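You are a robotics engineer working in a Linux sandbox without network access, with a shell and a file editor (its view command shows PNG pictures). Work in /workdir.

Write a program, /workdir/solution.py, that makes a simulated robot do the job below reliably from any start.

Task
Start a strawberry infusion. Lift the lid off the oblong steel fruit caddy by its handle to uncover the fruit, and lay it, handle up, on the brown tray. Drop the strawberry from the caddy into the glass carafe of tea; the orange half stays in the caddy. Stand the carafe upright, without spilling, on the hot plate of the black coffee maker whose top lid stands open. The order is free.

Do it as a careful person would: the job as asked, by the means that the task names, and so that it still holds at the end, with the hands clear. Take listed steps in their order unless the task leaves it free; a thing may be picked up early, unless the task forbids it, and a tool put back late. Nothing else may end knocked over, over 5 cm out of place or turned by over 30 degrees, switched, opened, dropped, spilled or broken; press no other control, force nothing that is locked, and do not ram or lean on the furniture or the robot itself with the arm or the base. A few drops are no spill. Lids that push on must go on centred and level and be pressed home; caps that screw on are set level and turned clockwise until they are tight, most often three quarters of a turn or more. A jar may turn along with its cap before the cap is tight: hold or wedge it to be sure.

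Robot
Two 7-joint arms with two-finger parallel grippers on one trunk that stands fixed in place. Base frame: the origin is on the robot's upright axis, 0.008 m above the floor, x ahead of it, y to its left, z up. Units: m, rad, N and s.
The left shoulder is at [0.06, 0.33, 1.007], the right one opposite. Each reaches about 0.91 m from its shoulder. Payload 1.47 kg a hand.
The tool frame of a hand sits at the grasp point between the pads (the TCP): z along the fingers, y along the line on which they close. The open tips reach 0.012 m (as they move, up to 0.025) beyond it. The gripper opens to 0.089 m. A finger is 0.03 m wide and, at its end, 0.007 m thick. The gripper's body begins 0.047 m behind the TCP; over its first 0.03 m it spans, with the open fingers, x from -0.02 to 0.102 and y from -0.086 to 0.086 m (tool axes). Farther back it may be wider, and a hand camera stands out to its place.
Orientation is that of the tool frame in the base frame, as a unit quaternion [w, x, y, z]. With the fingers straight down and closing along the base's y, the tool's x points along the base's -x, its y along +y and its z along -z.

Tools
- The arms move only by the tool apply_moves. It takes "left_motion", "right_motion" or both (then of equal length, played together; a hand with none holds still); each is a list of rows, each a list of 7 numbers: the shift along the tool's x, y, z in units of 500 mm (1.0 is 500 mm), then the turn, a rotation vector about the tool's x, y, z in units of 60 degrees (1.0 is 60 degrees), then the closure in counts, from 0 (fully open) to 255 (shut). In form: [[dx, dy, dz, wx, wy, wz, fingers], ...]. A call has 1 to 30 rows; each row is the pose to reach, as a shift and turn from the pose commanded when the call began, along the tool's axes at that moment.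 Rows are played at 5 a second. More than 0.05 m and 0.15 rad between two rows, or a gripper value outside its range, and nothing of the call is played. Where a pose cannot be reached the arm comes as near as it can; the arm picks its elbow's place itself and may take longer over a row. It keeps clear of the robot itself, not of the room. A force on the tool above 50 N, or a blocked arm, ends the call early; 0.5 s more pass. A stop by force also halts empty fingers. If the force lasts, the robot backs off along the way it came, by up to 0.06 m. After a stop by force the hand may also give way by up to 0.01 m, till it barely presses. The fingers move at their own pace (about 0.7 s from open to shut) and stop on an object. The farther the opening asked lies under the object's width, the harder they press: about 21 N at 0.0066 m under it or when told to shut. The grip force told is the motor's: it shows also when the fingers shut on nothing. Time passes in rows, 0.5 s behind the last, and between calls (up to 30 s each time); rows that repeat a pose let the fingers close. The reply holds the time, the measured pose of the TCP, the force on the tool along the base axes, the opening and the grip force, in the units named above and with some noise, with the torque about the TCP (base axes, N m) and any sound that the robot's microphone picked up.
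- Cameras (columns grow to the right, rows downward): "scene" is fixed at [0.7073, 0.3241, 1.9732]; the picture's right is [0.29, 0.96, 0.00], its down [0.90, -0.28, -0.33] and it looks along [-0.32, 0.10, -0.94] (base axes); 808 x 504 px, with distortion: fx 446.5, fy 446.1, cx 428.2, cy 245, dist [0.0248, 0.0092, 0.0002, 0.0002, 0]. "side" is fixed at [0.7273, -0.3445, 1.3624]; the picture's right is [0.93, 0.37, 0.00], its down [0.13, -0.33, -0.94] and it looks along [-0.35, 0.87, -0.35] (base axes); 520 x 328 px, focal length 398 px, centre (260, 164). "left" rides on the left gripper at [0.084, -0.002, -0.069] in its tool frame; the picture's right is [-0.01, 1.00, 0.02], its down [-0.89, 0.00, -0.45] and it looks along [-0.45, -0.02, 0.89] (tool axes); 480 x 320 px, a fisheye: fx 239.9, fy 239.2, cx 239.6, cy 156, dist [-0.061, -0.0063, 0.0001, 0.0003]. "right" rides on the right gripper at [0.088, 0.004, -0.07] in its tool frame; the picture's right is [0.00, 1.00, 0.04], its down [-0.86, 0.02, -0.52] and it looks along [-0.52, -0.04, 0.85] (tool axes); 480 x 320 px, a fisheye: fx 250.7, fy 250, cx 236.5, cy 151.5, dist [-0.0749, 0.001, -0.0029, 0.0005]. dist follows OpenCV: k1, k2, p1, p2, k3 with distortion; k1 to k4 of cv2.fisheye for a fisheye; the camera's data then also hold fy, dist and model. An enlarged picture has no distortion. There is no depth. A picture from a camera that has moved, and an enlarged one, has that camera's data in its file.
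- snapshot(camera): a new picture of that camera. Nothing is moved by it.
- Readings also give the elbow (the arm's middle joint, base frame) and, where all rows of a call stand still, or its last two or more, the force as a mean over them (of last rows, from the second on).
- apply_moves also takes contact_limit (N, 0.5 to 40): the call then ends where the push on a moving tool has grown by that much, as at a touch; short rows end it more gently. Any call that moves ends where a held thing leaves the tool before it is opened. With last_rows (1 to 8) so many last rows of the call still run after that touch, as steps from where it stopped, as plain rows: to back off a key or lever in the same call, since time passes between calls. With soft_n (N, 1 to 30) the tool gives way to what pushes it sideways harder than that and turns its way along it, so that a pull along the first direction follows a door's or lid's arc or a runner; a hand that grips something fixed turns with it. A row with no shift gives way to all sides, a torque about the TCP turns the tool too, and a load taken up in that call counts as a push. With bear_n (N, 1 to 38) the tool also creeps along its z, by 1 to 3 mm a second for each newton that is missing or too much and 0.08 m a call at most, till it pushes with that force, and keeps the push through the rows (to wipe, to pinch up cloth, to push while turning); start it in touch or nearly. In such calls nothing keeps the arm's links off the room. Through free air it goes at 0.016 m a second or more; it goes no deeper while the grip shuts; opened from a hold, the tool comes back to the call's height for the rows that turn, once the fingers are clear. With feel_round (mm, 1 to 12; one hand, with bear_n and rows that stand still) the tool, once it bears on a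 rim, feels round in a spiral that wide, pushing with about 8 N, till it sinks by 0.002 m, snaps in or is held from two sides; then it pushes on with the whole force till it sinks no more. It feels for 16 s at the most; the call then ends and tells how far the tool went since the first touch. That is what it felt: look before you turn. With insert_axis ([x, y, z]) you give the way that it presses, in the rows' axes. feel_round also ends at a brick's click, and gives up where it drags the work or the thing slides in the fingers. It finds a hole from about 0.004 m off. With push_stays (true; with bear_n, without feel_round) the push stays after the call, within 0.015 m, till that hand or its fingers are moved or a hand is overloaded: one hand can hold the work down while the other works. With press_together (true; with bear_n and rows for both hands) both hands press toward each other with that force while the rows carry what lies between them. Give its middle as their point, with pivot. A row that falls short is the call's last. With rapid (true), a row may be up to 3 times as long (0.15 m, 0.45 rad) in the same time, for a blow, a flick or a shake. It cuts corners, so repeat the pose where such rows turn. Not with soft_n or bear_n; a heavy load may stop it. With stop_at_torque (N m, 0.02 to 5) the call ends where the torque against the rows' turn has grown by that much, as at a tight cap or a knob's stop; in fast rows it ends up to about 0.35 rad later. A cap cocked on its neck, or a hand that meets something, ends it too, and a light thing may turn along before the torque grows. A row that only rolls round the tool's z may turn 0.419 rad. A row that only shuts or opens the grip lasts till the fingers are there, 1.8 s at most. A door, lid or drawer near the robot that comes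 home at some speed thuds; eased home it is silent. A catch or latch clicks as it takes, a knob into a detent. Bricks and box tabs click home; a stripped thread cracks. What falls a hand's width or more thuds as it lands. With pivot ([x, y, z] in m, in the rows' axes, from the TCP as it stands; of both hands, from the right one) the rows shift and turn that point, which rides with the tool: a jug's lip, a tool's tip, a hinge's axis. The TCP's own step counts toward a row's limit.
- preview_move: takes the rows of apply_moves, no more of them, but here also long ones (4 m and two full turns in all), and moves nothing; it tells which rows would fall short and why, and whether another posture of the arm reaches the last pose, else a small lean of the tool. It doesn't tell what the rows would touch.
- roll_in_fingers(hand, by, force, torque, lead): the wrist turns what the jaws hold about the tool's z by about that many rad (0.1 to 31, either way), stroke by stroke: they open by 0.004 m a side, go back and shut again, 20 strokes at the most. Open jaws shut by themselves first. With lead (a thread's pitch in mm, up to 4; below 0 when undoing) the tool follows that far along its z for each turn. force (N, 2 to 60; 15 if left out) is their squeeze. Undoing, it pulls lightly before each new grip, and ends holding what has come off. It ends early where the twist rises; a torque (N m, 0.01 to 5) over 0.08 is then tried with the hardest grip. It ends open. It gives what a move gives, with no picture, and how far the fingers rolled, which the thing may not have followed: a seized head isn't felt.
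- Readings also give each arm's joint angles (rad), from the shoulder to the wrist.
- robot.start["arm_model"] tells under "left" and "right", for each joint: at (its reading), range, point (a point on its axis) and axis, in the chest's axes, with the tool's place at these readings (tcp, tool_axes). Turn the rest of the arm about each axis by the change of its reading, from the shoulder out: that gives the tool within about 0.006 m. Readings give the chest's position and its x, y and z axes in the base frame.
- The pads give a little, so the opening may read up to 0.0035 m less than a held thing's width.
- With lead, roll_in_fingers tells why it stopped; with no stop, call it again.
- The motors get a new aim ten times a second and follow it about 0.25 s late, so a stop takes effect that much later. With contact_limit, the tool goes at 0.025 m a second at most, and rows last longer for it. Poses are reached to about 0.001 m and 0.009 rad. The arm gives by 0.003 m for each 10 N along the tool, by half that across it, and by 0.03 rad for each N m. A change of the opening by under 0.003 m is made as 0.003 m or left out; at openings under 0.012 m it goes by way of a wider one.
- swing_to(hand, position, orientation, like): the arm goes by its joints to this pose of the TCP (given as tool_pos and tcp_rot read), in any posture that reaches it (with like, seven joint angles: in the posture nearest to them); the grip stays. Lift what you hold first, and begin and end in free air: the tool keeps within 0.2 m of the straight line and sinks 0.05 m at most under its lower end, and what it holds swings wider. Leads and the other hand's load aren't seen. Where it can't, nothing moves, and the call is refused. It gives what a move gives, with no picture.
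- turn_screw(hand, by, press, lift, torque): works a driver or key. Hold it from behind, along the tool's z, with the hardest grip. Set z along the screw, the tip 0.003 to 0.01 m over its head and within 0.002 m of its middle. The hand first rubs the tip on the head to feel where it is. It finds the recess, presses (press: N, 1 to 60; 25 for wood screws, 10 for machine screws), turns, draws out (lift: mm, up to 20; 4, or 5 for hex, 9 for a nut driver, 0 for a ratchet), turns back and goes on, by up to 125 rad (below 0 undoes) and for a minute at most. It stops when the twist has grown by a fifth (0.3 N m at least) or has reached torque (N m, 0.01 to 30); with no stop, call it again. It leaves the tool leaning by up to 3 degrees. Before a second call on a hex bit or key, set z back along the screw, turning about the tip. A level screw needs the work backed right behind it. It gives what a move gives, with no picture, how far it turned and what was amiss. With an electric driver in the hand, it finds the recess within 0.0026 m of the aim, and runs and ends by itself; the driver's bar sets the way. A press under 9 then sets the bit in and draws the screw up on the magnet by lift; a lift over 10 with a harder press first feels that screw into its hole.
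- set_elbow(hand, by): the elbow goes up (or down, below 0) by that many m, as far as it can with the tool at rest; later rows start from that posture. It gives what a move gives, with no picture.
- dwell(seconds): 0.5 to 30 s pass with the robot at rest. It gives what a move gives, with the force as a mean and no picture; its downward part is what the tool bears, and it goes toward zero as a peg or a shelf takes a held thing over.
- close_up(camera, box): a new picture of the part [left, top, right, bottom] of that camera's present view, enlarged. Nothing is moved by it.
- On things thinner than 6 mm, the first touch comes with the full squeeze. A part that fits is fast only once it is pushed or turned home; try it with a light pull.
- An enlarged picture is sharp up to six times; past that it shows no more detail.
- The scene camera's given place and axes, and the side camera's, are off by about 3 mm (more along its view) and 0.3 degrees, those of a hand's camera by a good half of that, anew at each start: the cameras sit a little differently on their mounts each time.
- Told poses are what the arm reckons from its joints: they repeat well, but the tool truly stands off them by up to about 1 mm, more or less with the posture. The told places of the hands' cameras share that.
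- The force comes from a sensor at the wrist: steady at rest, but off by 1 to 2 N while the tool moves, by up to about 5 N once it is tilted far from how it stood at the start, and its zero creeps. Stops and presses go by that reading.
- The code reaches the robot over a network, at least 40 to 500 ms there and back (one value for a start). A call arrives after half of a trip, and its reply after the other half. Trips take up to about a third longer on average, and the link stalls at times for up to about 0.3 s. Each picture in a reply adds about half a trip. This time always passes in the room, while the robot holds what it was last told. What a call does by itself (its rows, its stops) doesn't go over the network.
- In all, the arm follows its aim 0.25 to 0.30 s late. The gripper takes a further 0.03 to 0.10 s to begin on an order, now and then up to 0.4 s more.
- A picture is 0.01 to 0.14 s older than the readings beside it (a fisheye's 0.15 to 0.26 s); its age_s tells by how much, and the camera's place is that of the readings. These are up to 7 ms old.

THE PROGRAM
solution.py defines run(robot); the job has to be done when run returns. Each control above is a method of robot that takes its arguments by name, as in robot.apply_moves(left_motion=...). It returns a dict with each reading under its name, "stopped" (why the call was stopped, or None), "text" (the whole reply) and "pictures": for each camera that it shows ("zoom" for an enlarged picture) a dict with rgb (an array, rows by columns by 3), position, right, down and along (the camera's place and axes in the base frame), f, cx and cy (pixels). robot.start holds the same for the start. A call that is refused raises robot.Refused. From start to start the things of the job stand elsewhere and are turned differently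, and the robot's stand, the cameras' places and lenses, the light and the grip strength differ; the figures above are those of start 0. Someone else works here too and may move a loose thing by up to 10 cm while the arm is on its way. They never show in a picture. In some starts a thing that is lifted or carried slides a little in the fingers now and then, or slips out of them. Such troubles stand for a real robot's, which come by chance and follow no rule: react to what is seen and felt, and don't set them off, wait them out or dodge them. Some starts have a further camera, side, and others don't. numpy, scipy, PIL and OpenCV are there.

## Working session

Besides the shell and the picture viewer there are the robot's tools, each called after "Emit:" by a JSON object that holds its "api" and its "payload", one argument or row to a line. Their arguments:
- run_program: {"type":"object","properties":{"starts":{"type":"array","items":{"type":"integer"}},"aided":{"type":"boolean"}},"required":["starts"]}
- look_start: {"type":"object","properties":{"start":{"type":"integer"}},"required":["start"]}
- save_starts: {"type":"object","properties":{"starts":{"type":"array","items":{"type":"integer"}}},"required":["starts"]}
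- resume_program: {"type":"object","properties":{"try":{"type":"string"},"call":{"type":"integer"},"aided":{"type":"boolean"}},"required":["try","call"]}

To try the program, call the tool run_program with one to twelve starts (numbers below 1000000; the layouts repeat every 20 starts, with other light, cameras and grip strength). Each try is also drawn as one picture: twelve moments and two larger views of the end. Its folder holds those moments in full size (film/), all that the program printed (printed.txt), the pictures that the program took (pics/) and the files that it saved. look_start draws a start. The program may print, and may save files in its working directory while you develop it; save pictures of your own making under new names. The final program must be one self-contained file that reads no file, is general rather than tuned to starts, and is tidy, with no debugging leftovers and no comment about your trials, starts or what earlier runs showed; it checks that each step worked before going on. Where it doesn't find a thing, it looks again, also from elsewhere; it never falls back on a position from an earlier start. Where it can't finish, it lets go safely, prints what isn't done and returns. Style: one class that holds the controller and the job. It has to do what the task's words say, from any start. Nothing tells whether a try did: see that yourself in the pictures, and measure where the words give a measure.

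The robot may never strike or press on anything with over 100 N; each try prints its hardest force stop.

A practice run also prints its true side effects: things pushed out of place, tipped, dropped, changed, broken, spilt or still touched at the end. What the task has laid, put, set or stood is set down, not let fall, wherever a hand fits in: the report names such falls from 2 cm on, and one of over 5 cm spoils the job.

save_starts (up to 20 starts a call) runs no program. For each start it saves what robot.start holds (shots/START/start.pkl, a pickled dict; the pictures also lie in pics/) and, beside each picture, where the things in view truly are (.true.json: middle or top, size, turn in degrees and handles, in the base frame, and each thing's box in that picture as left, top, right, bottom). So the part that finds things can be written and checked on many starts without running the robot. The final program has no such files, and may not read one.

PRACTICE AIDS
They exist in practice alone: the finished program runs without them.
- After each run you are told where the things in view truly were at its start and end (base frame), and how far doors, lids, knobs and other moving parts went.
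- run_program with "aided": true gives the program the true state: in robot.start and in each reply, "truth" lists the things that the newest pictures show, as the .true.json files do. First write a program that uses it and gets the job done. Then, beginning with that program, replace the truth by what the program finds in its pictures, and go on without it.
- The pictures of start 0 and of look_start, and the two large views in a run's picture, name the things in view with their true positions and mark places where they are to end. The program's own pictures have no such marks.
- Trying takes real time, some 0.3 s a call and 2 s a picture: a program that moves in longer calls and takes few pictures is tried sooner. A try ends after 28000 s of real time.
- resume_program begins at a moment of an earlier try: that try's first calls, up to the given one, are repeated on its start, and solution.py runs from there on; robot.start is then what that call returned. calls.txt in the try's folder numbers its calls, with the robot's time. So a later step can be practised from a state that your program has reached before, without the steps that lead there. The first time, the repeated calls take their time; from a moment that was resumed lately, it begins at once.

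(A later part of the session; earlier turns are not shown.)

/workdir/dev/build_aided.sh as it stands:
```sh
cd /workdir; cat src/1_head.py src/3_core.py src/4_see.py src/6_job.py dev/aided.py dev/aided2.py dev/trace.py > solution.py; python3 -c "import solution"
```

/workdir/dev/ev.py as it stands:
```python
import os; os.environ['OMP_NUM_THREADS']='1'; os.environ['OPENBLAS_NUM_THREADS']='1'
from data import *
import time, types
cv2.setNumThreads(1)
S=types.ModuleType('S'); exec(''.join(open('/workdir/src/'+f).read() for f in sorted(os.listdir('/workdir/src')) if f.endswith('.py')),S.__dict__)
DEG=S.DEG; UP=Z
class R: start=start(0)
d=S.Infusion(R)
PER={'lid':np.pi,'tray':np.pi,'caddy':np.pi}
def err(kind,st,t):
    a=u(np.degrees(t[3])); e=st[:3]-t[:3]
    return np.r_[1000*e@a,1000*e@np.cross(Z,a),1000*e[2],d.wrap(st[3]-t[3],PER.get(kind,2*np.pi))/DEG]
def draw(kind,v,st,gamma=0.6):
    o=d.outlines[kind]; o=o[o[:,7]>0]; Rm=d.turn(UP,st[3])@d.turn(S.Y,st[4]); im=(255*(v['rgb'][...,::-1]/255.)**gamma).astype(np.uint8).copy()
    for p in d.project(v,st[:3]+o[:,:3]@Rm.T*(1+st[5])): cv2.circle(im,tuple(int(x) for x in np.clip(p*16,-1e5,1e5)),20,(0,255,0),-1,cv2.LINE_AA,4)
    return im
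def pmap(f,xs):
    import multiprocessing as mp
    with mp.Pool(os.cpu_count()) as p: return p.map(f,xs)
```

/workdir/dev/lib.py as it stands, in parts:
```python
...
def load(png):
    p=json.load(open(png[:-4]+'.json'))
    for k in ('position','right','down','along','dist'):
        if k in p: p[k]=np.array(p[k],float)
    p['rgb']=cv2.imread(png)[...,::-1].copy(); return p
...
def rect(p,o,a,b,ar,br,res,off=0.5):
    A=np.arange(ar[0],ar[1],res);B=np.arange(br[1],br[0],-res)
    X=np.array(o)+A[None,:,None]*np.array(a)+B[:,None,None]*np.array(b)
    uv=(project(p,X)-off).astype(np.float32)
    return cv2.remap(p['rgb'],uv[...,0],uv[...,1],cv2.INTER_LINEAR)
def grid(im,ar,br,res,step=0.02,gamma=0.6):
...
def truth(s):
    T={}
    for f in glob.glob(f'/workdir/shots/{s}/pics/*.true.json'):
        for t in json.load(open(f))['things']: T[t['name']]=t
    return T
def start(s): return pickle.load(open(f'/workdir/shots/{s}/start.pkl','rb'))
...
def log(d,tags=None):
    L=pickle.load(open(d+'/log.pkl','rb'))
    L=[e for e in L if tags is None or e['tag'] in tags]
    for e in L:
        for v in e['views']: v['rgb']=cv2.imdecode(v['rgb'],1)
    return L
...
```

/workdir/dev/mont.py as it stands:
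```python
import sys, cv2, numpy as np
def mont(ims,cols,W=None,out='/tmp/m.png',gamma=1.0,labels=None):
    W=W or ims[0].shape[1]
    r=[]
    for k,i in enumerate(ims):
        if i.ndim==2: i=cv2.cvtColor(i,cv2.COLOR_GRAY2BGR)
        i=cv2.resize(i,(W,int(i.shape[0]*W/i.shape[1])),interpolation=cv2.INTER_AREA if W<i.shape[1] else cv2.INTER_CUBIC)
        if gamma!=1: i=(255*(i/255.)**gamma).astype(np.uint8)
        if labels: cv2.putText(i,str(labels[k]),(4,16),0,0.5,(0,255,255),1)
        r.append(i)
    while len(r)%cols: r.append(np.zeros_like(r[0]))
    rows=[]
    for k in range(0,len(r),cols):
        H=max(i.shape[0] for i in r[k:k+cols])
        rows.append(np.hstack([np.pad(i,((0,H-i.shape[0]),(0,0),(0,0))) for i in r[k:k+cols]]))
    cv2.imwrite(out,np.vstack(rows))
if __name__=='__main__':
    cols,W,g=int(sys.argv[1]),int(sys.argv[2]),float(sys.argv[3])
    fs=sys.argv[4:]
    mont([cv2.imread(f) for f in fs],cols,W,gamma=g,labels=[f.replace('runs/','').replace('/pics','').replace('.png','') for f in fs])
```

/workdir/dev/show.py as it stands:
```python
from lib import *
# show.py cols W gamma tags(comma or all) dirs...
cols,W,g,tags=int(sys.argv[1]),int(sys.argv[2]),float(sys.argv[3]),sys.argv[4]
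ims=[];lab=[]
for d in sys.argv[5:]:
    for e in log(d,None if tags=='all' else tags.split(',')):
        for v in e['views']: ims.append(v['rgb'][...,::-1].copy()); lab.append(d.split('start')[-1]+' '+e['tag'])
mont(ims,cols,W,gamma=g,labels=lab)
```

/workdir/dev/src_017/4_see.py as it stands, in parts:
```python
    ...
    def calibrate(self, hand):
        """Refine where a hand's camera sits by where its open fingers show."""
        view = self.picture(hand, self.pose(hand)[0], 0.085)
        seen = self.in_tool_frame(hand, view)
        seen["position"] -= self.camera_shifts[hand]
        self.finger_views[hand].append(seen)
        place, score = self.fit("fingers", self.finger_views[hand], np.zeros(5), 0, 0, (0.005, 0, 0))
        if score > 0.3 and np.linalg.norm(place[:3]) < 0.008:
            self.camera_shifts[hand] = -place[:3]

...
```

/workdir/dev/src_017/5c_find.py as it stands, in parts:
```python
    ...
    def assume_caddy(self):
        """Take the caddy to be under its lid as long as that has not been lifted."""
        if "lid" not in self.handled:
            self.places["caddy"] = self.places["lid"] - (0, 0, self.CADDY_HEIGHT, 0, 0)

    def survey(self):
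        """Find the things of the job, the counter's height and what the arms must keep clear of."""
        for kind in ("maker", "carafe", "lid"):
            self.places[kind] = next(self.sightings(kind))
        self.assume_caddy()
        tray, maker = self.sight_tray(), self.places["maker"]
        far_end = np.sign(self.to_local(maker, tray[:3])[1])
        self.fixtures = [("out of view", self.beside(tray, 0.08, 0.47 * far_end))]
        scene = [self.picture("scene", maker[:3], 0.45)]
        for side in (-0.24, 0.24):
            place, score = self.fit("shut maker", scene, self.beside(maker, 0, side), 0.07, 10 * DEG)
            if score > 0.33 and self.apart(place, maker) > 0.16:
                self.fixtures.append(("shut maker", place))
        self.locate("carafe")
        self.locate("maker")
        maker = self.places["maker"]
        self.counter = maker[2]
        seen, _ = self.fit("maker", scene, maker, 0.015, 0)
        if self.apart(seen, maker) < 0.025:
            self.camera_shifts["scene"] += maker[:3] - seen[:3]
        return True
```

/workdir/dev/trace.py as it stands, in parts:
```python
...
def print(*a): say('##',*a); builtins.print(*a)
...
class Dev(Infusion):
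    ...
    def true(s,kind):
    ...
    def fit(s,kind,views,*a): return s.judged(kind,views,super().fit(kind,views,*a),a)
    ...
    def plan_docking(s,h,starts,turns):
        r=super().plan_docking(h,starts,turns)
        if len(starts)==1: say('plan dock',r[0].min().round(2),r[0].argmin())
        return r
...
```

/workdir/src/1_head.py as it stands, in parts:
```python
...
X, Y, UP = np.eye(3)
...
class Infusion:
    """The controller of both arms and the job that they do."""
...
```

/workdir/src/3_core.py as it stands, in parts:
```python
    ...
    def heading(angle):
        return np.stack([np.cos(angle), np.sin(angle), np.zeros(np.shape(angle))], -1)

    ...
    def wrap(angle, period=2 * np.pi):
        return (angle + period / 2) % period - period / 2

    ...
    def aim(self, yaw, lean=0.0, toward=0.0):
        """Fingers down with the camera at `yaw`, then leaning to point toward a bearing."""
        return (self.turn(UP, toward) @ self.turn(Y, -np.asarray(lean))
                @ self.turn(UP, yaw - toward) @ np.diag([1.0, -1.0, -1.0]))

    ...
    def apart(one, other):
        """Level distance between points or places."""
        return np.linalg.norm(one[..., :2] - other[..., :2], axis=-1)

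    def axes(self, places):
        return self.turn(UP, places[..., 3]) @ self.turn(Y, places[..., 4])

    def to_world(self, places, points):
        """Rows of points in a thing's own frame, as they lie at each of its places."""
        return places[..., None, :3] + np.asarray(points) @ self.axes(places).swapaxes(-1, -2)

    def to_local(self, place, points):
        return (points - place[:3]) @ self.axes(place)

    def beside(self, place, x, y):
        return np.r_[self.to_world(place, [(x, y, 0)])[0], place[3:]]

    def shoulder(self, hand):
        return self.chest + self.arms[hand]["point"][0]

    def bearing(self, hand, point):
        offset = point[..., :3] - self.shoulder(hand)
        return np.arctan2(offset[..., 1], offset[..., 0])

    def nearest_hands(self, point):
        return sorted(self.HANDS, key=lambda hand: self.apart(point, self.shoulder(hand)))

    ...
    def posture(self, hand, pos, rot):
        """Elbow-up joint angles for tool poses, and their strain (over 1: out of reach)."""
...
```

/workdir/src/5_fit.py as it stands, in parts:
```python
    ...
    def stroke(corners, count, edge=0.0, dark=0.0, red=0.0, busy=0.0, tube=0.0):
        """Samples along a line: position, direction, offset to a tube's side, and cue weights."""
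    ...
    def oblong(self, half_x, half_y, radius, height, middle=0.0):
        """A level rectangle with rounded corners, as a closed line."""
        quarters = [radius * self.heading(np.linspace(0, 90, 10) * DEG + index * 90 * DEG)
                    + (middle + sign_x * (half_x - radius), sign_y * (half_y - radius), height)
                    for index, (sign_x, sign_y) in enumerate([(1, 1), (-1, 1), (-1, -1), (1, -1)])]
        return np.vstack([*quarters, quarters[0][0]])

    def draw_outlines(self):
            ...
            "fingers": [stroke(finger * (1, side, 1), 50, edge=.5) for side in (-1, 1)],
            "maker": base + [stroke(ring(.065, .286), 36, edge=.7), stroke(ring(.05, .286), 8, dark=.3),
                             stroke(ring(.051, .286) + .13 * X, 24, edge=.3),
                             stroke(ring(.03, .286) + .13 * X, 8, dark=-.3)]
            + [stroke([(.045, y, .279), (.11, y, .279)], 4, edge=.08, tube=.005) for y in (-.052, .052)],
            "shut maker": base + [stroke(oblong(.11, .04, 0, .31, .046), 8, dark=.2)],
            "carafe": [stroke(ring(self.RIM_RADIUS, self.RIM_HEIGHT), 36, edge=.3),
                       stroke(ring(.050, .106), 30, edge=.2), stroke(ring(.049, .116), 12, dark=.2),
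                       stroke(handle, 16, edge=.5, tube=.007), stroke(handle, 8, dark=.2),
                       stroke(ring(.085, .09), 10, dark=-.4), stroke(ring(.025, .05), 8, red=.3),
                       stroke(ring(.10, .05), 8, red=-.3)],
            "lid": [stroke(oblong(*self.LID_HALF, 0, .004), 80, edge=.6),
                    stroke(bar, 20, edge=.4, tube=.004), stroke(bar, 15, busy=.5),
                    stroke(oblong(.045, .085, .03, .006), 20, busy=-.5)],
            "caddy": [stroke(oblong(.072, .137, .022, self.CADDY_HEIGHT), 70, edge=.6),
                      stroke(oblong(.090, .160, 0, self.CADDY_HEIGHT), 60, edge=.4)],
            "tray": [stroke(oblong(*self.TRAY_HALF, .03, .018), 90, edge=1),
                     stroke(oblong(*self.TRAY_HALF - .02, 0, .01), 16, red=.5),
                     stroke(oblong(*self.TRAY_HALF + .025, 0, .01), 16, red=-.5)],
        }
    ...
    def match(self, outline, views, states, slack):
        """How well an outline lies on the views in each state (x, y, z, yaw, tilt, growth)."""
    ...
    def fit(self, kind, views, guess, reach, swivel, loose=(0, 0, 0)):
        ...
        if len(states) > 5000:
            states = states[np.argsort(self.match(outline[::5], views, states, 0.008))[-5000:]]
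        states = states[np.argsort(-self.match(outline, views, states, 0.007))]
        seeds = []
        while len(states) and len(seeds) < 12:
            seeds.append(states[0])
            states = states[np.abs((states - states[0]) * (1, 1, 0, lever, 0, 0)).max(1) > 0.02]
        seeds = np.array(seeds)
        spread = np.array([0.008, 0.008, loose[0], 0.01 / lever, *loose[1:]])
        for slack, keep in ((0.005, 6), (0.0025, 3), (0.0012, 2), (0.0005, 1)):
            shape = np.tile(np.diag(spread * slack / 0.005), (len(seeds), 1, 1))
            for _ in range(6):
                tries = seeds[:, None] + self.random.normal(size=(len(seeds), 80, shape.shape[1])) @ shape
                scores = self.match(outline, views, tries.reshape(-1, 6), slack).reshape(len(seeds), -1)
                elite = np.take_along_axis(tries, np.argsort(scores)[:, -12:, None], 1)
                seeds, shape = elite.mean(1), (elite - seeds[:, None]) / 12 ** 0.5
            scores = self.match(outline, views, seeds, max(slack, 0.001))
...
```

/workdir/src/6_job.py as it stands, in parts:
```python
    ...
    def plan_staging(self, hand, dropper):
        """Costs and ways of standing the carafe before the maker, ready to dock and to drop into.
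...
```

```bash
cd /workdir/dev; cat lib.py data.py; python3 - <<'E'
import pickle
for r in ('38','46'):
    L=pickle.load(open(f'/workdir/runs/018_start{r}/log.pkl','rb'))
    print([(e['tag'],len(e['views'])) for e in L])
E
python3 show.py 3 480 0.7 "carafe near" ../runs/018_start38 ../runs/018_start46; cp /tmp/m.png /tmp/m1.png;  python3 show.py 4 400 0.7 "hook" ../runs/018_start38
```

```text
import numpy as np, cv2, json, pickle, glob, sys
sys.path.insert(0,'/workdir'); sys.path.insert(0,'/workdir/dev')
from mont import mont
np.set_printoptions(precision=4,suppress=True,linewidth=200)
def load(png):
    p=json.load(open(png[:-4]+'.json'))
    for k in ('position','right','down','along','dist'):
        if k in p: p[k]=np.array(p[k],float)
    p['rgb']=cv2.imread(png)[...,::-1].copy(); return p
def project(p,X):
    d=np.asarray(X,float)-p['position']
    x,y,z=d@p['right'],d@p['down'],d@p['along']
    k=p.get('dist')
    if p.get('model')=='fisheye':
        r=np.hypot(x,y)+1e-12; t=np.arctan2(r,z); t2=t*t
        s=t*(1+t2*(k[0]+t2*(k[1]+t2*(k[2]+t2*k[3]))))/r; u,v=x*s,y*s
    else:
        u,v=x/z,y/z
        if k is not None:
            r2=u*u+v*v; s=1+r2*(k[0]+r2*(k[1]+r2*k[4]))
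            u,v=u*s+2*k[2]*u*v+k[3]*(r2+2*u*u),v*s+k[2]*(r2+2*v*v)+2*k[3]*u*v
    return np.stack([p['cx']+p['f']*u,p['cy']+p.get('fy',p['f'])*v],-1)
def rect(p,o,a,b,ar,br,res,off=0.5):
    A=np.arange(ar[0],ar[1],res);B=np.arange(br[1],br[0],-res)
    X=np.array(o)+A[None,:,None]*np.array(a)+B[:,None,None]*np.array(b)
    uv=(project(p,X)-off).astype(np.float32)
    return cv2.remap(p['rgb'],uv[...,0],uv[...,1],cv2.INTER_LINEAR)
def grid(im,ar,br,res,step=0.02,gamma=0.6):
    im=(255*(im/255.)**gamma).astype(np.uint8)[...,::-1].copy(); o=im.copy()
    for v in np.arange(np.ceil(ar[0]/step),ar[1]/step)*step:
        x=int(round((v-ar[0])/res)); cv2.line(o,(x,0),(x,im.shape[0]),(0,255,0),1)
    for v in np.arange(np.ceil(br[0]/step),br[1]/step)*step:
        y=int(round((br[1]-v)/res)); cv2.line(o,(0,y),(im.shape[1],y),(0,255,0),1)
    im=cv2.addWeighted(im,0.75,o,0.25,0)
    for v in np.arange(np.ceil(ar[0]/step),ar[1]/step)*step:
        cv2.putText(im,'%d'%round(v*1000),(int(round((v-ar[0])/res))+1,im.shape[0]-3),0,0.35,(0,0,255),1)
    for v in np.arange(np.ceil(br[0]/step),br[1]/step)*step:
        cv2.putText(im,'%d'%round(v*1000),(1,int(round((br[1]-v)/res))-1),0,0.35,(0,0,255),1)
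    return im
def truth(s):
    T={}
    for f in glob.glob(f'/workdir/shots/{s}/pics/*.true.json'):
        for t in json.load(open(f))['things']: T[t['name']]=t
    return T
def start(s): return pickle.load(open(f'/workdir/shots/{s}/start.pkl','rb'))
def u(deg): return np.array([np.cos(np.radians(deg)),np.sin(np.radians(deg)),0])
Z=np.array([0,0,1.])
def log(d,tags=None):
    L=pickle.load(open(d+'/log.pkl','rb'))
    L=[e for e in L if tags is None or e['tag'] in tags]
    for e in L:
        for v in e['views']: v['rgb']=cv2.imdecode(v['rgb'],1)
    return L
def true(T,kind):
    t=T[{'maker':'front coffee maker hot plate','lid':'pan lid','tray':'serving tray','carafe':'coffee carafe','caddy':'food pan','orange':'orange half','strawberry':'strawberry'}[kind]]
    a=np.radians(t['yaw'])
    if kind=='maker': return np.r_[np.array(t['top'])-0.034*Z,a+np.pi/2]
    p=np.array(t['centre']); p[2]=t['foot_top_z'][0]
    if kind=='carafe': a+=np.pi; p-=0.023*u(np.degrees(a))
    if kind=='tray': a-=np.pi/2
    return np.r_[p,a]
from lib import *
import functools, os
DIRS=sorted(glob.glob('/workdir/runs/009_*')+glob.glob('/workdir/runs/010_*')+glob.glob('/workdir/runs/015_*'))
def entries(tags,dirs=None):
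    for d in dirs or DIRS:
        for e in log(d,tags): e['dir']=d.split('start')[-1]; yield e
[('carafe near', 1), ('carafe near', 1), ('carafe near', 1), ('hook', 2), ('carafe near', 1), ('carafe near', 1)]
[('carafe near', 1), ('carafe near', 1), ('carafe near', 1), ('carafe near', 1), ('carafe near', 1)]
```

View /tmp/m1.png

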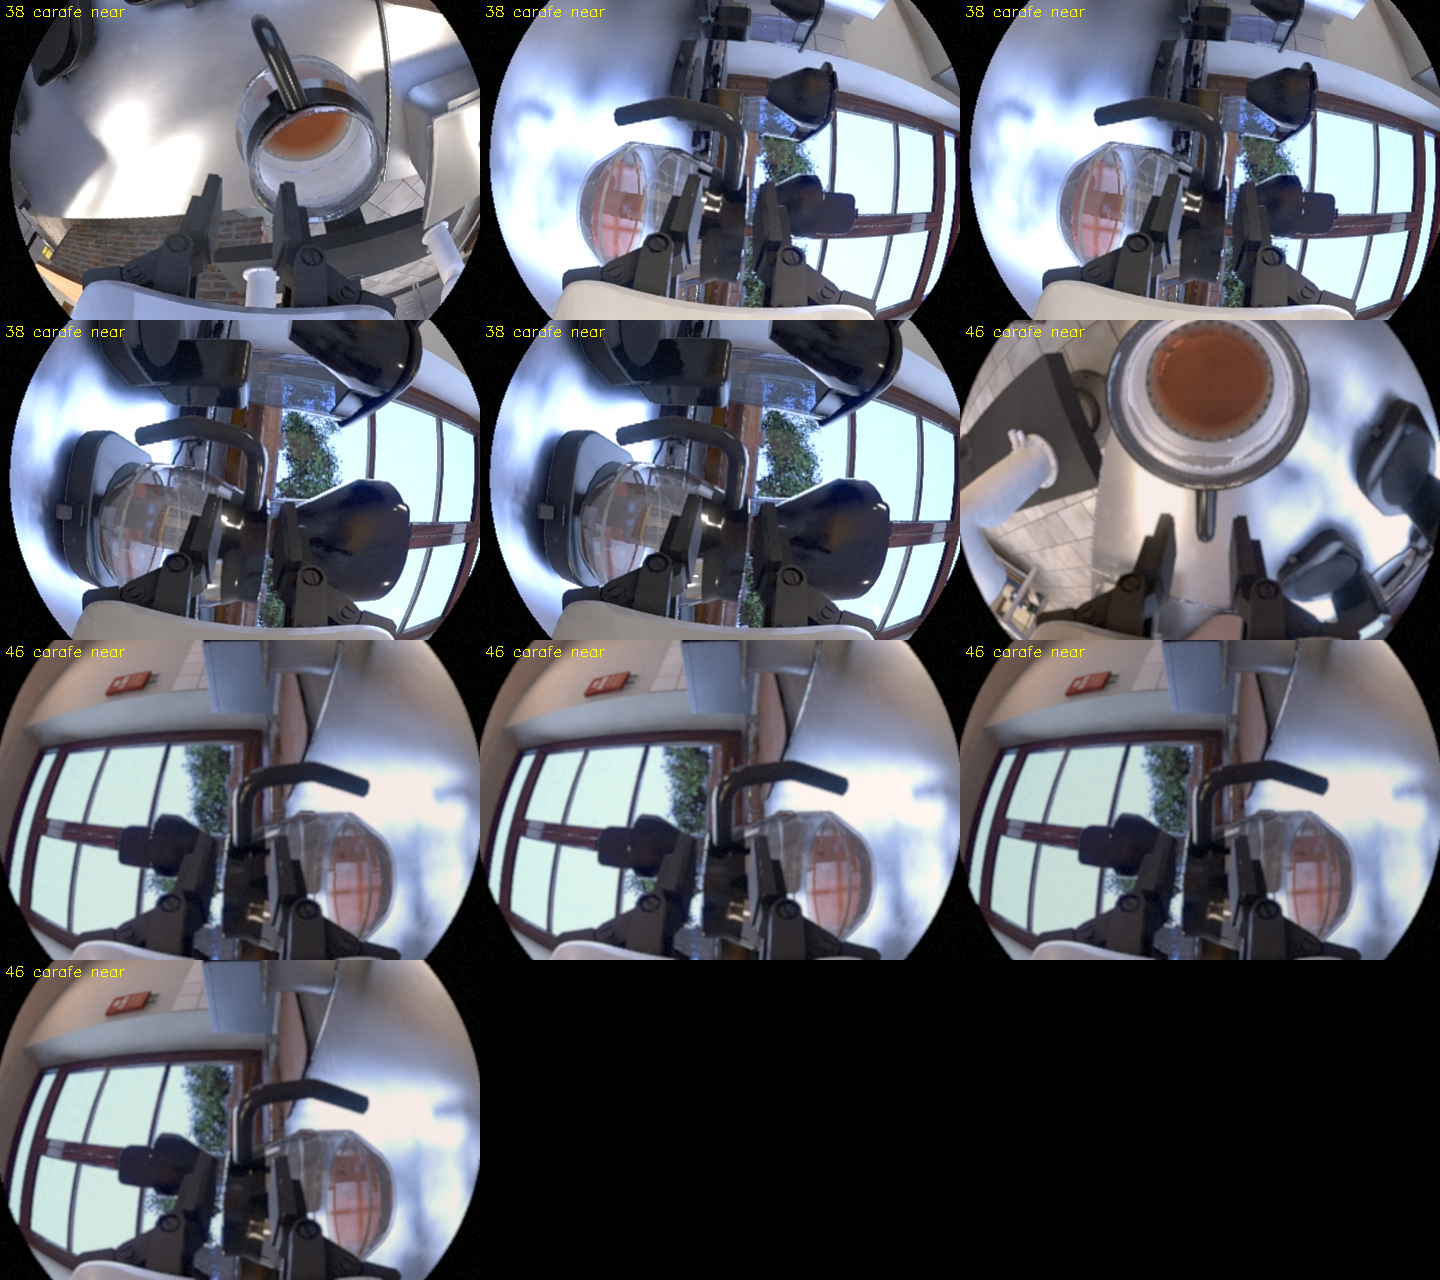

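View /tmp/m.png

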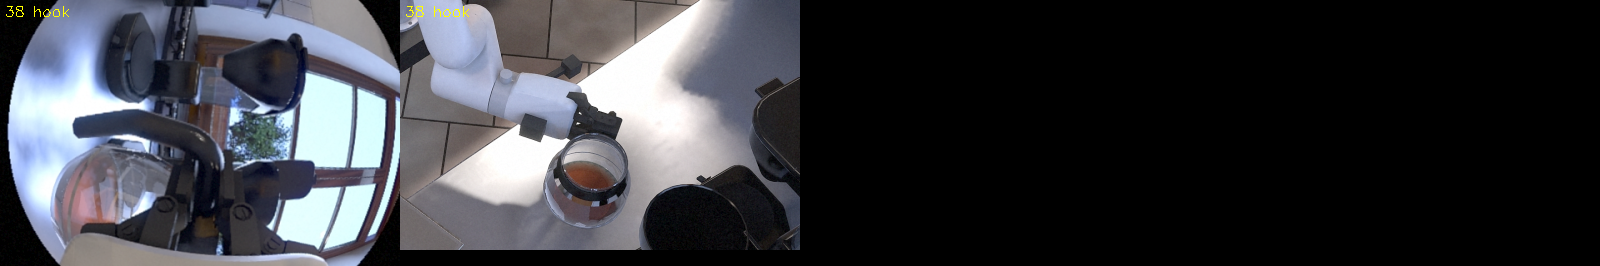

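```bash
cd /workdir
cd dev; cat > t_handle.py <<'E'
from ev import *
ims=[]
handle = [(.056, 0, .121), (.088, 0, .121), (.100, 0, .110), (.108, 0, .082), (.099, 0, .046)]
d.outlines['handle']=np.vstack([d.stroke(handle,30,edge=1,tube=.007),d.stroke(handle,12,dark=.4)])
for r in sys.argv[1:]:
    for e in log(r,['carafe near','hook','handle near']):
        v=e['views'][0]
        if abs(v['along'][2])>.5: continue
        t=np.r_[true(e['T'],'carafe'),0]
        t0=time.time(); p,s=d.fit('handle',[v],t,0.11,40*DEG)
        print(r[-2:],e['tag'],'%.2f'%s,err('carafe',p,t).round(1),'bar',(1000*(d.to_world(p,[d.HANDLE_BAR])-d.to_world(t,[d.HANDLE_BAR]))).round(1),'at truth %.2f %.2f'%tuple(d.match(d.outlines['handle'],[v],np.r_[t,0][None],sl)[0] for sl in (.001,.003)),'%.1fs'%(time.time()-t0))
        ims+=[draw('handle',v,np.r_[t,0]),draw('handle',v,np.r_[p,0])]
mont(ims[:2]+ims[4:8]+ims[10:12],4,480)
E
python3 t_handle.py ../runs/018_start38 ../runs/018_start46
```

```text
38 carafe near 0.71 [ -2.4 -27.3  -0.    9.3] bar [[14.6  7.2 -0. ]] at truth 0.60 0.77 0.2s
38 carafe near 0.66 [ -2.3 -30.7  -0.   10.7] bar [[16.   8.1 -0. ]] at truth 0.64 0.81 0.2s
38 hook 0.80 [ -0.8 -38.5   0.   18. ] bar [[16.7  4.1  0. ]] at truth 0.35 0.54 0.2s
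38 carafe near 0.63 [  0.8 -41.3   0.   17.2] bar [[18.8  8.5  0. ]] at truth 0.58 0.71 0.2s
38 carafe near 0.67 [  2.3 -45.2   0.   20.2] bar [[18.9  9.   0. ]] at truth 0.56 0.71 0.2s
46 carafe near 0.68 [  0.5  47.7   0.  -19. ] bar [[24.9  2.   0. ]] at truth 0.56 0.82 0.2s
46 carafe near 0.69 [  1.9  53.2   0.  -21.4] bar [[27.5  1.6  0. ]] at truth 0.55 0.82 0.2s
46 carafe near 0.71 [  0.6  47.6   0.  -18.6] bar [[25.3  1.8  0. ]] at truth 0.57 0.83 0.2s
46 carafe near 0.69 [  1.2  49.7   0.  -19.1] bar [[26.7  1.3  0. ]] at truth 0.57 0.81 0.2s
```

View /tmp/m.png

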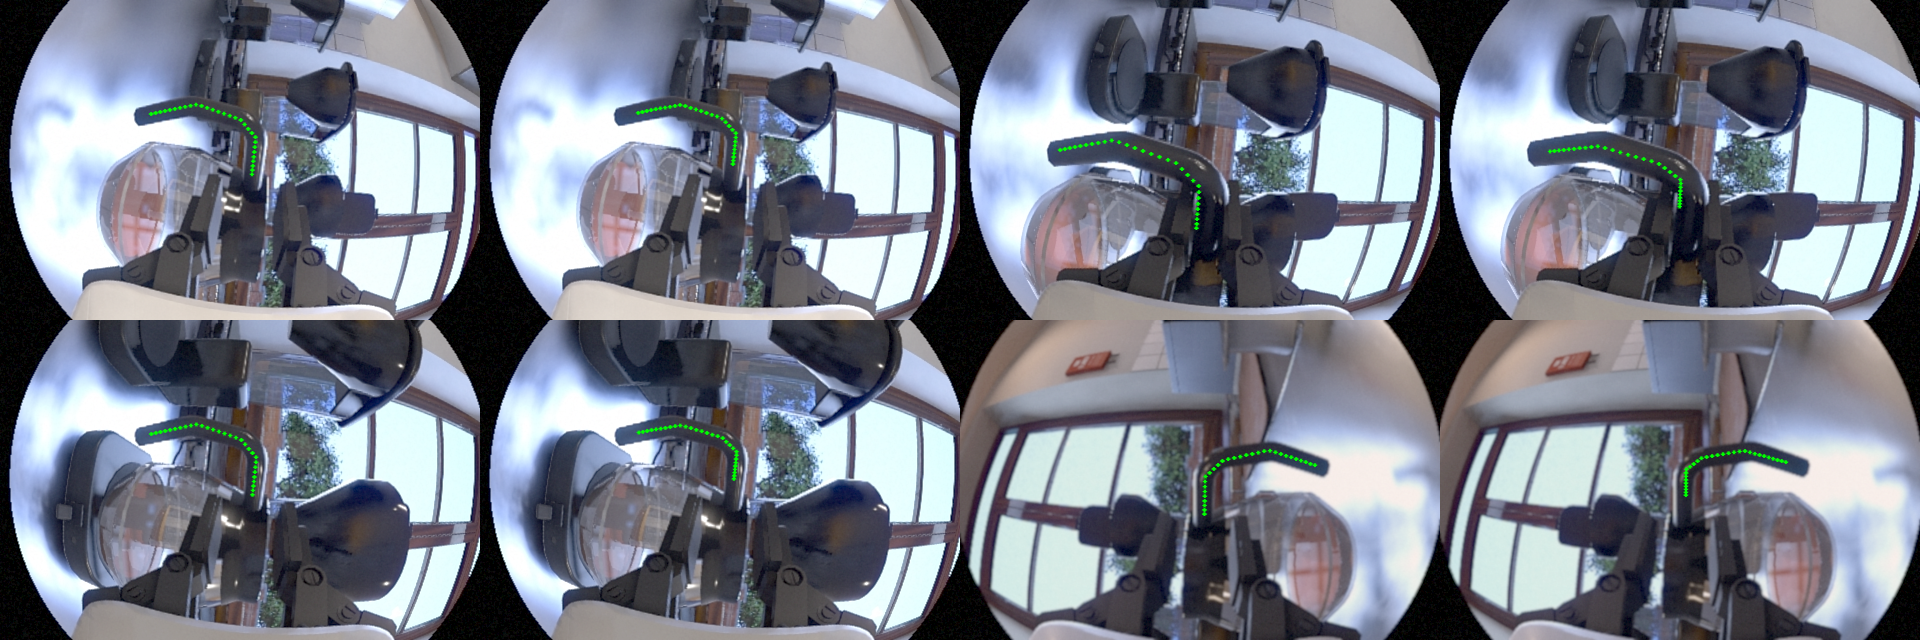

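```bash
cd /workdir; python3 - <<'E'
import re
p='src/5_fit.py'; s=open(p).read()
s=s.replace("spread = np.array([0.008, 0.008, loose[0], 0.01 / lever, *loose[1:]])","spread = np.array([0.008, 0.008, loose[0], min(0.01 / lever, swivel), *loose[1:]])")
s=s.replace('''            "lid": [stroke(oblong(*self.LID_HALF''','''            "handle": [stroke(handle[1:], 30, edge=1, tube=.007), stroke(handle, 12, dark=.4)],
            "lid": [stroke(oblong(*self.LID_HALF''')
open(p,'w').write(s)
p='src/4_see.py'; s=open(p).read()
s=s.replace("np.zeros(5), 0, 0, (0.005, 0, 0))","np.zeros(5), 0, 5 * DEG, (0.005, 0, 0))"); open(p,'w').write(s)
p='src/5c_find.py'; s=open(p).read()
s=s.replace('scene, maker, 0.015, 0)','scene, maker, 0.015, 5 * DEG)'); open(p,'w').write(s)
E
cd dev; sed -i "/^d.outlines/d; s/0.11,40\*DEG/0.11,0/" t_handle.py; python3 t_handle.py ../runs/018_start38 ../runs/018_start46
cat > t_plan.py <<'E'
from ev import *
def setup(n):
    class R: start=start(n)
    s=S.Infusion(R); T=truth(n)
    for k in ('maker','lid','tray','carafe'): s.places[k]=np.r_[true(T,k),0]
    m=s.places['maker']; s.counter=m[2]; s.assume_caddy(); s.fixtures=[('shut maker',s.beside(m,-.045,.225))]
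    s.places['lid']=s.places['tray']+[0,0,.008,0,0]
    for h in s.HANDS:
        a=s.bearing(h,s.places['carafe']); j,_=s.posture(h,(s.shoulder(h)+.4*s.heading(a)+.25*UP)[None],s.aim(a)[None]); s.readings[h+'_joint angles']=j[0]
    return s
def one(n):
    s=setup(n); c,m=s.places['carafe'],s.places['maker']; h=s.nearest_hands(m)[0]
    (cost,),pos,rot=s.plan_docking(h,c[None],np.arange(-60,61,10)*DEG)
    t=time.process_time(); c2,p2,r2=s.plan_staging(h,h); b=c2.argmin(); g=s.to_local(c,p2[b,1])
    top=c2[np.linalg.norm(s.to_local(c,p2[:,1])[:,:2],axis=1)>.06].min()
    return '%2d %s car %.2f mak %.2f loc %s yaw %4.0f  direct %.2f (%d) stage %.2f top %.2f grip %s z %s %.1fs'%(n,h[0],s.apart(c,s.shoulder(h)),s.apart(m,s.shoulder(h)),s.to_local(m,c[:3])[:2].round(2),s.wrap(c[3]-m[3]-np.pi)/DEG,cost.min(),cost.argmin(),c2.min(),top,(1000*g).round(),(r2[b,1,:,2]@s.axes(c)).round(1),time.process_time()-t)
if __name__=='__main__': print('\n'.join(pmap(one,range(20))))
E
python3 t_plan.py
```

```text
38 carafe near 0.74 [ -3.6 -10.4  -0.    0. ] bar [[10.4  3.5 -0. ]] at truth 0.64 0.73 0.2s
38 carafe near 0.78 [ -3.8 -10.6  -0.    0. ] bar [[10.8  3.5 -0. ]] at truth 0.67 0.76 0.2s
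38 hook 0.80 [-4.7 -4.4  0.   0. ] bar [[ 6.1 -2.1  0. ]] at truth 0.37 0.57 0.2s
38 carafe near 0.68 [-2.1 -6.7  0.   0. ] bar [[6.8 1.6 0. ]] at truth 0.61 0.68 0.2s
38 carafe near 0.67 [-2.3 -5.8  0.   0. ] bar [[6.1 1.  0. ]] at truth 0.61 0.67 0.2s
46 carafe near 0.76 [-4.7 12.8  0.  -0. ] bar [[13.  4.  0.]] at truth 0.61 0.80 0.2s
46 carafe near 0.76 [-4.6 12.8  0.  -0. ] bar [[13.  4.  0.]] at truth 0.59 0.80 0.2s
46 carafe near 0.79 [-4.2 12.5  0.  -0. ] bar [[12.7  3.5  0. ]] at truth 0.62 0.81 0.2s
46 carafe near 0.76 [-3.7 11.7  0.  -0. ] bar [[11.9  3.1  0. ]] at truth 0.63 0.79 0.2s
 0 l car 0.35 mak 0.60 loc [-0.28  0.02] yaw  -98  direct 0.71 (12) stage 0.37 top 0.37 grip [ 71.  -0. 115.] z [ 0.  0. -1.] 1.4s
 1 l car 0.64 mak 0.85 loc [-0.22  0.06] yaw   71  direct 0.61 (11) stage 0.32 top 0.32 grip [ 71.  -0. 115.] z [ 0.  0. -1.] 1.3s
 2 l car 0.62 mak 0.83 loc [-0.21 -0.1 ] yaw -103  direct 0.90 (14) stage 0.43 top 0.43 grip [ 70.   0. 115.] z [ 0.  0. -1.] 1.3s
 3 l car 0.58 mak 0.87 loc [-0.31  0.08] yaw  165  direct inf (0) stage 0.44 top 0.44 grip [ 70.  -0. 115.] z [ 0.  0. -1.] 1.3s
 4 l car 0.54 mak 0.79 loc [-0.27  0.13] yaw -176  direct inf (0) stage 0.49 top 0.49 grip [ 71.  -0. 115.] z [ 0.  0. -1.] 1.4s
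 5 l car 0.40 mak 0.64 loc [-0.29  0.06] yaw  -42  direct inf (0) stage 0.30 top 0.30 grip [ 70.  -0. 115.] z [ 0.  0. -1.] 1.5s
 6 l car 0.40 mak 0.60 loc [-0.33  0.14] yaw  121  direct inf (0) stage 0.28 top 0.28 grip [ 70.  -0. 115.] z [ 0.  0. -1.] 1.4s
 7 l car 0.65 mak 0.84 loc [-0.19 -0.06] yaw  -15  direct inf (0) stage 0.34 top 0.34 grip [ 70.  -0. 115.] z [ 0.  0. -1.] 1.3s
 8 l car 0.61 mak 0.84 loc [-0.23 -0.05] yaw  -66  direct 0.78 (14) stage 0.40 top 0.40 grip [ 70.   0. 115.] z [ 0.  0. -1.] 1.4s
 9 l car 0.43 mak 0.65 loc [-0.24  0.03] yaw -153  direct 0.76 (22) stage 0.54 top 0.54 grip [ 71.   0. 115.] z [ 0.  0. -1.] 1.3s
10 l car 0.61 mak 0.79 loc [-0.21  0.03] yaw   98  direct 0.79 (11) stage 0.30 top 0.30 grip [ 70.   0. 115.] z [ 0.  0. -1.] 1.4s
11 l car 0.54 mak 0.82 loc [-0.29 -0.02] yaw -145  direct 0.77 (20) stage 0.40 top 0.40 grip [ 70.   0. 115.] z [ 0.  0. -1.] 1.3s
12 l car 0.67 mak 0.85 loc [-0.19 -0.13] yaw  -53  direct 0.41 (14) stage 0.36 top 0.36 grip [ 70.   0. 115.] z [ 0.  0. -1.] 1.3s
13 l car 0.59 mak 0.83 loc [-0.23 -0.11] yaw -113  direct 0.78 (16) stage 0.41 top 0.41 grip [ 70.   0. 115.] z [ 0.  0. -1.] 1.4s
14 l car 0.36 mak 0.61 loc [-0.28  0.  ] yaw -154  direct 0.60 (22) stage 0.52 top 0.52 grip [ 70.  -0. 115.] z [ 0.  0. -1.] 1.4s
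15 l car 0.61 mak 0.87 loc [-0.26 -0.05] yaw  -94  direct 1.16 (12) stage 0.44 top 0.44 grip [ 70.   0. 115.] z [ 0.  0. -1.] 1.3s
16 l car 0.40 mak 0.61 loc [-0.29  0.11] yaw  -16  direct inf (0) stage 0.27 top 0.27 grip [ 71.   0. 115.] z [ 0.  0. -1.] 1.5s
17 l car 0.37 mak 0.63 loc [-0.23 -0.11] yaw -142  direct 0.47 (22) stage 0.61 top 0.61 grip [ 70.  -0. 115.] z [ 0.  0. -1.] 1.4s
18 l car 0.62 mak 0.84 loc [-0.22 -0.11] yaw -160  direct 1.15 (24) stage 2.97 top inf grip [ 24.  42. 132.] z [ 0.  0. -1.] 1.3s
19 l car 0.42 mak 0.63 loc [-0.29  0.1 ] yaw    0  direct 0.37 (19) stage 0.25 top 0.25 grip [ 70.  -0. 115.] z [ 0.  0. -1.] 1.5s
```

```bash
cd /workdir/dev; cat > /tmp/a.py <<'E'
from ev import *
ims=[]
for r,i in (('38',1),('38',3),('46',1)):
    e=log('../runs/018_start'+r,['carafe near'])[i]; v=e['views'][0]; t=true(e['T'],'carafe')
    ar,br,res=(.04,.13),(.02,.14),.0002
    im=grid(rect(v,t[:3],u(np.degrees(t[3])),Z,ar,br,res),ar,br,res,.01)
    for x,_,z in [(.056, 0, .121), (.088, 0, .121), (.100, 0, .110), (.108, 0, .082), (.099, 0, .046)]: cv2.circle(im,(int((x-ar[0])/res),int((br[1]-z)/res)),4,(0,0,255),-1)
    ims.append(im)
cv2.imwrite('/tmp/m.png',np.hstack(ims))
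E
PYTHONPATH=. python3 /tmp/a.py
```

```text
Traceback (most recent call last):
  File "/tmp/a.py", line 1, in <module>
    from ev import *
  File "/workdir/dev/ev.py", line 2, in <module>
    from data import *
  File "/workdir/dev/data.py", line 1, in <module>
    from lib import *
  File "/workdir/dev/lib.py", line 1, in <module>
    import numpy as np, cv2, json, pickle, glob, sys
ModuleNotFoundError: No module named 'cv2'
```

View /tmp/m.png

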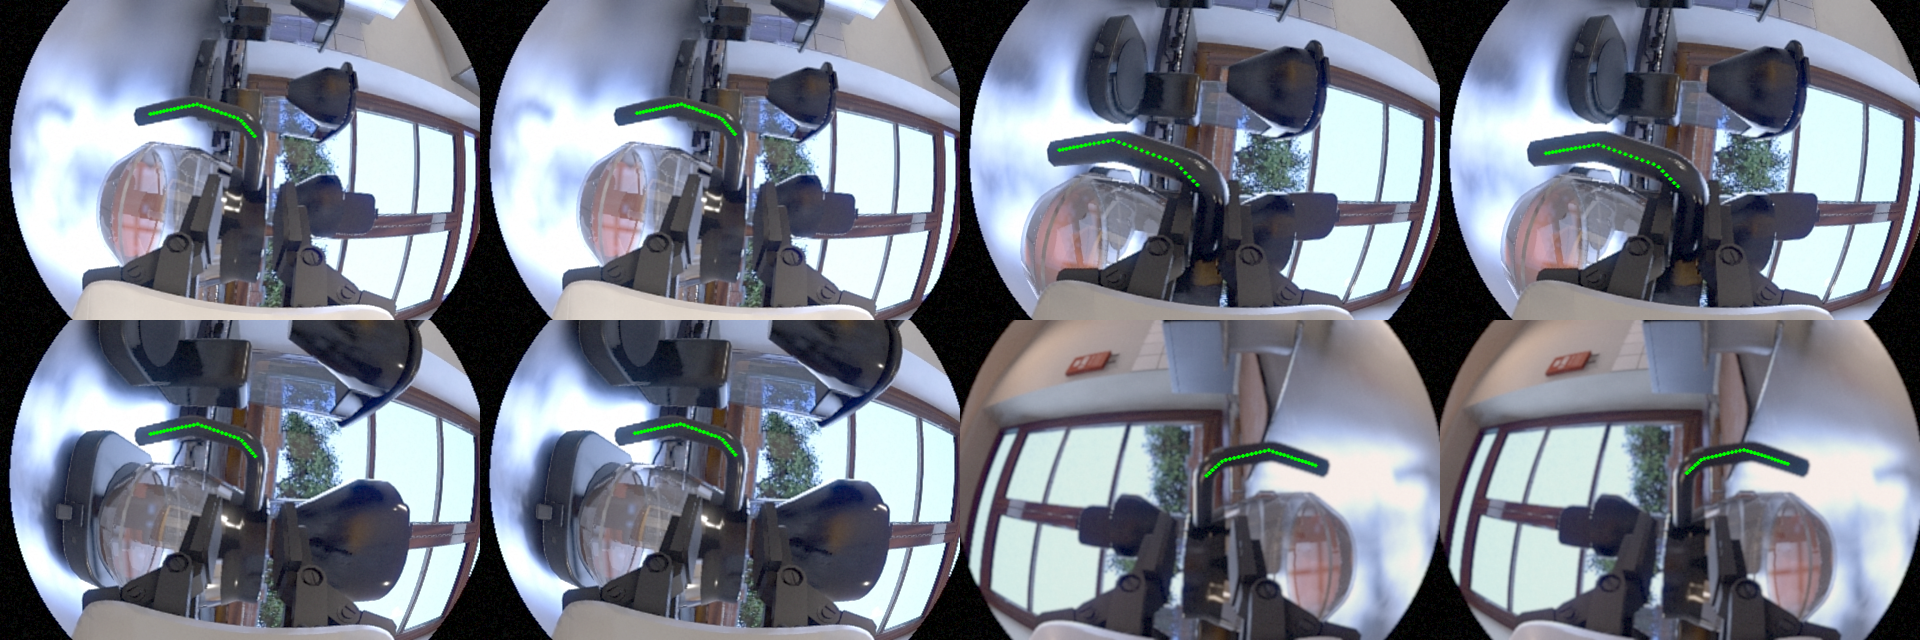

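```bash
cd /workdir/dev; python3 - < /tmp/a.py
```

```text
(no output)
```

View /tmp/m.png

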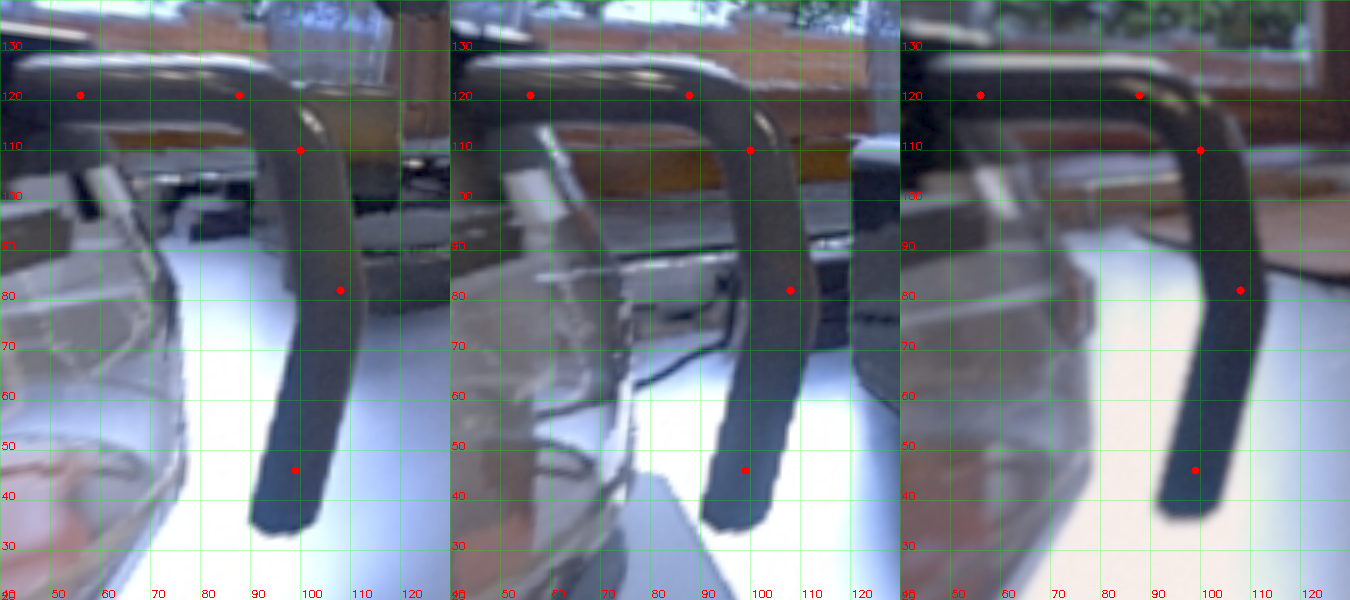

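```bash
cd /workdir/dev; cat > t_refit.py <<'E'
from ev import *
tag=sys.argv[1]; kind=tag.rsplit(' ',1)[0]
E=[e for p in sys.argv[2].split(',') for r in sorted(glob.glob('../runs/%s_*'%p)) for e in log(r,[tag]) if e['err'] is not None and abs(e['err'][2])<15 and 'args' in e]
def one(e):
    p,s=d.fit(kind,e['views'],*e['args']); return np.r_[e['score'],e['err'],s,err(kind,p,true(e['T'],kind))]
A=np.array(pmap(one,E)); np.set_printoptions(precision=2)
for B in (A[:,:5],A[:,5:]): print(len(B),'min',B[:,0].min().round(2),'med',np.median(B,0),'sd',B.std(0)[1:],'max',abs(B).max(0)[1:])
E
cd ..; python3 - <<'E'
p='src/5_fit.py'; s=open(p).read()
s=s.replace("handle = [(.056, 0, .121), (.088, 0, .121), (.100, 0, .110), (.108, 0, .082), (.099, 0, .046)]","""handle = [(.056, 0, .122), (.089, 0, .122), (.097, 0, .118), (.101, 0, .111),
                  (.107, 0, .080), (.098, 0, .039)]""")
s=s.replace("stroke(handle[1:], 30, edge=1, tube=.007)","stroke(handle, 36, edge=1, tube=.0064)").replace("edge=.5, tube=.007","edge=.5, tube=.0064")
open(p,'w').write(s)
E
cd dev; python3 t_handle.py ../runs/018_start38 ../runs/018_start46; python3 t_refit.py "carafe close" 016,017; python3 t_refit.py "carafe near" 016,017;  python3 t_refit.py "carafe scene" 016,017
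```

```text
38 carafe near 0.77 [-1.6 -3.9 -0.   0. ] bar [[ 4.1  1.2 -0. ]] at truth 0.75 0.83 0.2s
38 carafe near 0.80 [-1.  -2.1 -0.   0. ] bar [[ 2.2  0.5 -0. ]] at truth 0.78 0.86 0.2s
38 hook 0.70 [-3.2 -2.4  0.   0. ] bar [[ 3.6 -1.7  0. ]] at truth 0.41 0.61 0.2s
38 carafe near 0.79 [-0.7 -1.   0.   0. ] bar [[ 1.2 -0.   0. ]] at truth 0.78 0.80 0.2s
38 carafe near 0.79 [0.2 1.9 0.  0. ] bar [[-1.7 -0.8  0. ]] at truth 0.76 0.80 0.2s
46 carafe near 0.85 [-2.6  7.5  0.  -0. ] bar [[7.7 2.2 0. ]] at truth 0.79 0.91 0.2s
46 carafe near 0.84 [-2.3  6.9  0.  -0. ] bar [[7.  1.9 0. ]] at truth 0.78 0.92 0.2s
46 carafe near 0.87 [-2.   6.9  0.  -0. ] bar [[7.  1.7 0. ]] at truth 0.78 0.93 0.3s
46 carafe near 0.86 [-2.1  8.4  0.  -0. ] bar [[8.5 1.7 0. ]] at truth 0.75 0.89 0.2s
96 min 0.51 med [ 0.86 -0.3   0.6   1.6  -0.2 ] sd [1.24 0.99 1.51 0.58] max [3.6 3.7 5.2 2. ]
96 min 0.26 med [ 0.89 -0.04  0.74  1.34 -0.05] sd [12.78  3.93  3.7   5.3 ] max [125.49  36.66  31.61  51.85]
38 min 0.48 med [ 0.6   1.6   0.1   1.9  -0.35] sd [5.43 2.41 0.61 3.01] max [15.3  6.7  3.5 15.4]
38 min 0.48 med [ 0.64  0.48  0.74  1.93 -0.33] sd [3.95 1.67 0.61 0.93] max [10.    5.23  3.49  3.68]
10 min 0.7 med [ 0.81 -2.65 -1.1   2.5   0.55] sd [4.17 3.68 7.26 1.19] max [ 7.3  6.8 10.   2.6]
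10 min 0.75 med [ 0.85 -2.66 -0.99  2.5   0.35] sd [3.97 3.58 7.26 1.03] max [ 7.18  6.68 10.    2.72]
```

```bash
cd /workdir/dev; cat >> t_refit.py <<'E'
for e,a in zip(E,A):
    if abs(a[6:9]).max()>12: print(a,'guess err',err(kind,e['args'][0],true(e['T'],kind)))
E
python3 t_refit.py "carafe close" 016,017
```

```text
96 min 0.51 med [ 0.86 -0.3   0.6   1.6  -0.2 ] sd [1.24 0.99 1.51 0.58] max [3.6 3.7 5.2 2. ]
96 min 0.26 med [ 0.89 -0.04  0.74  1.34 -0.05] sd [12.78  3.93  3.7   5.3 ] max [125.49  36.66  31.61  51.85]
[   0.53   -0.6     2.      0.5    -1.3     0.26 -125.49  -36.66  -31.61   51.85] guess err [ -1.27   0.47 -32.06  -0.31]
```

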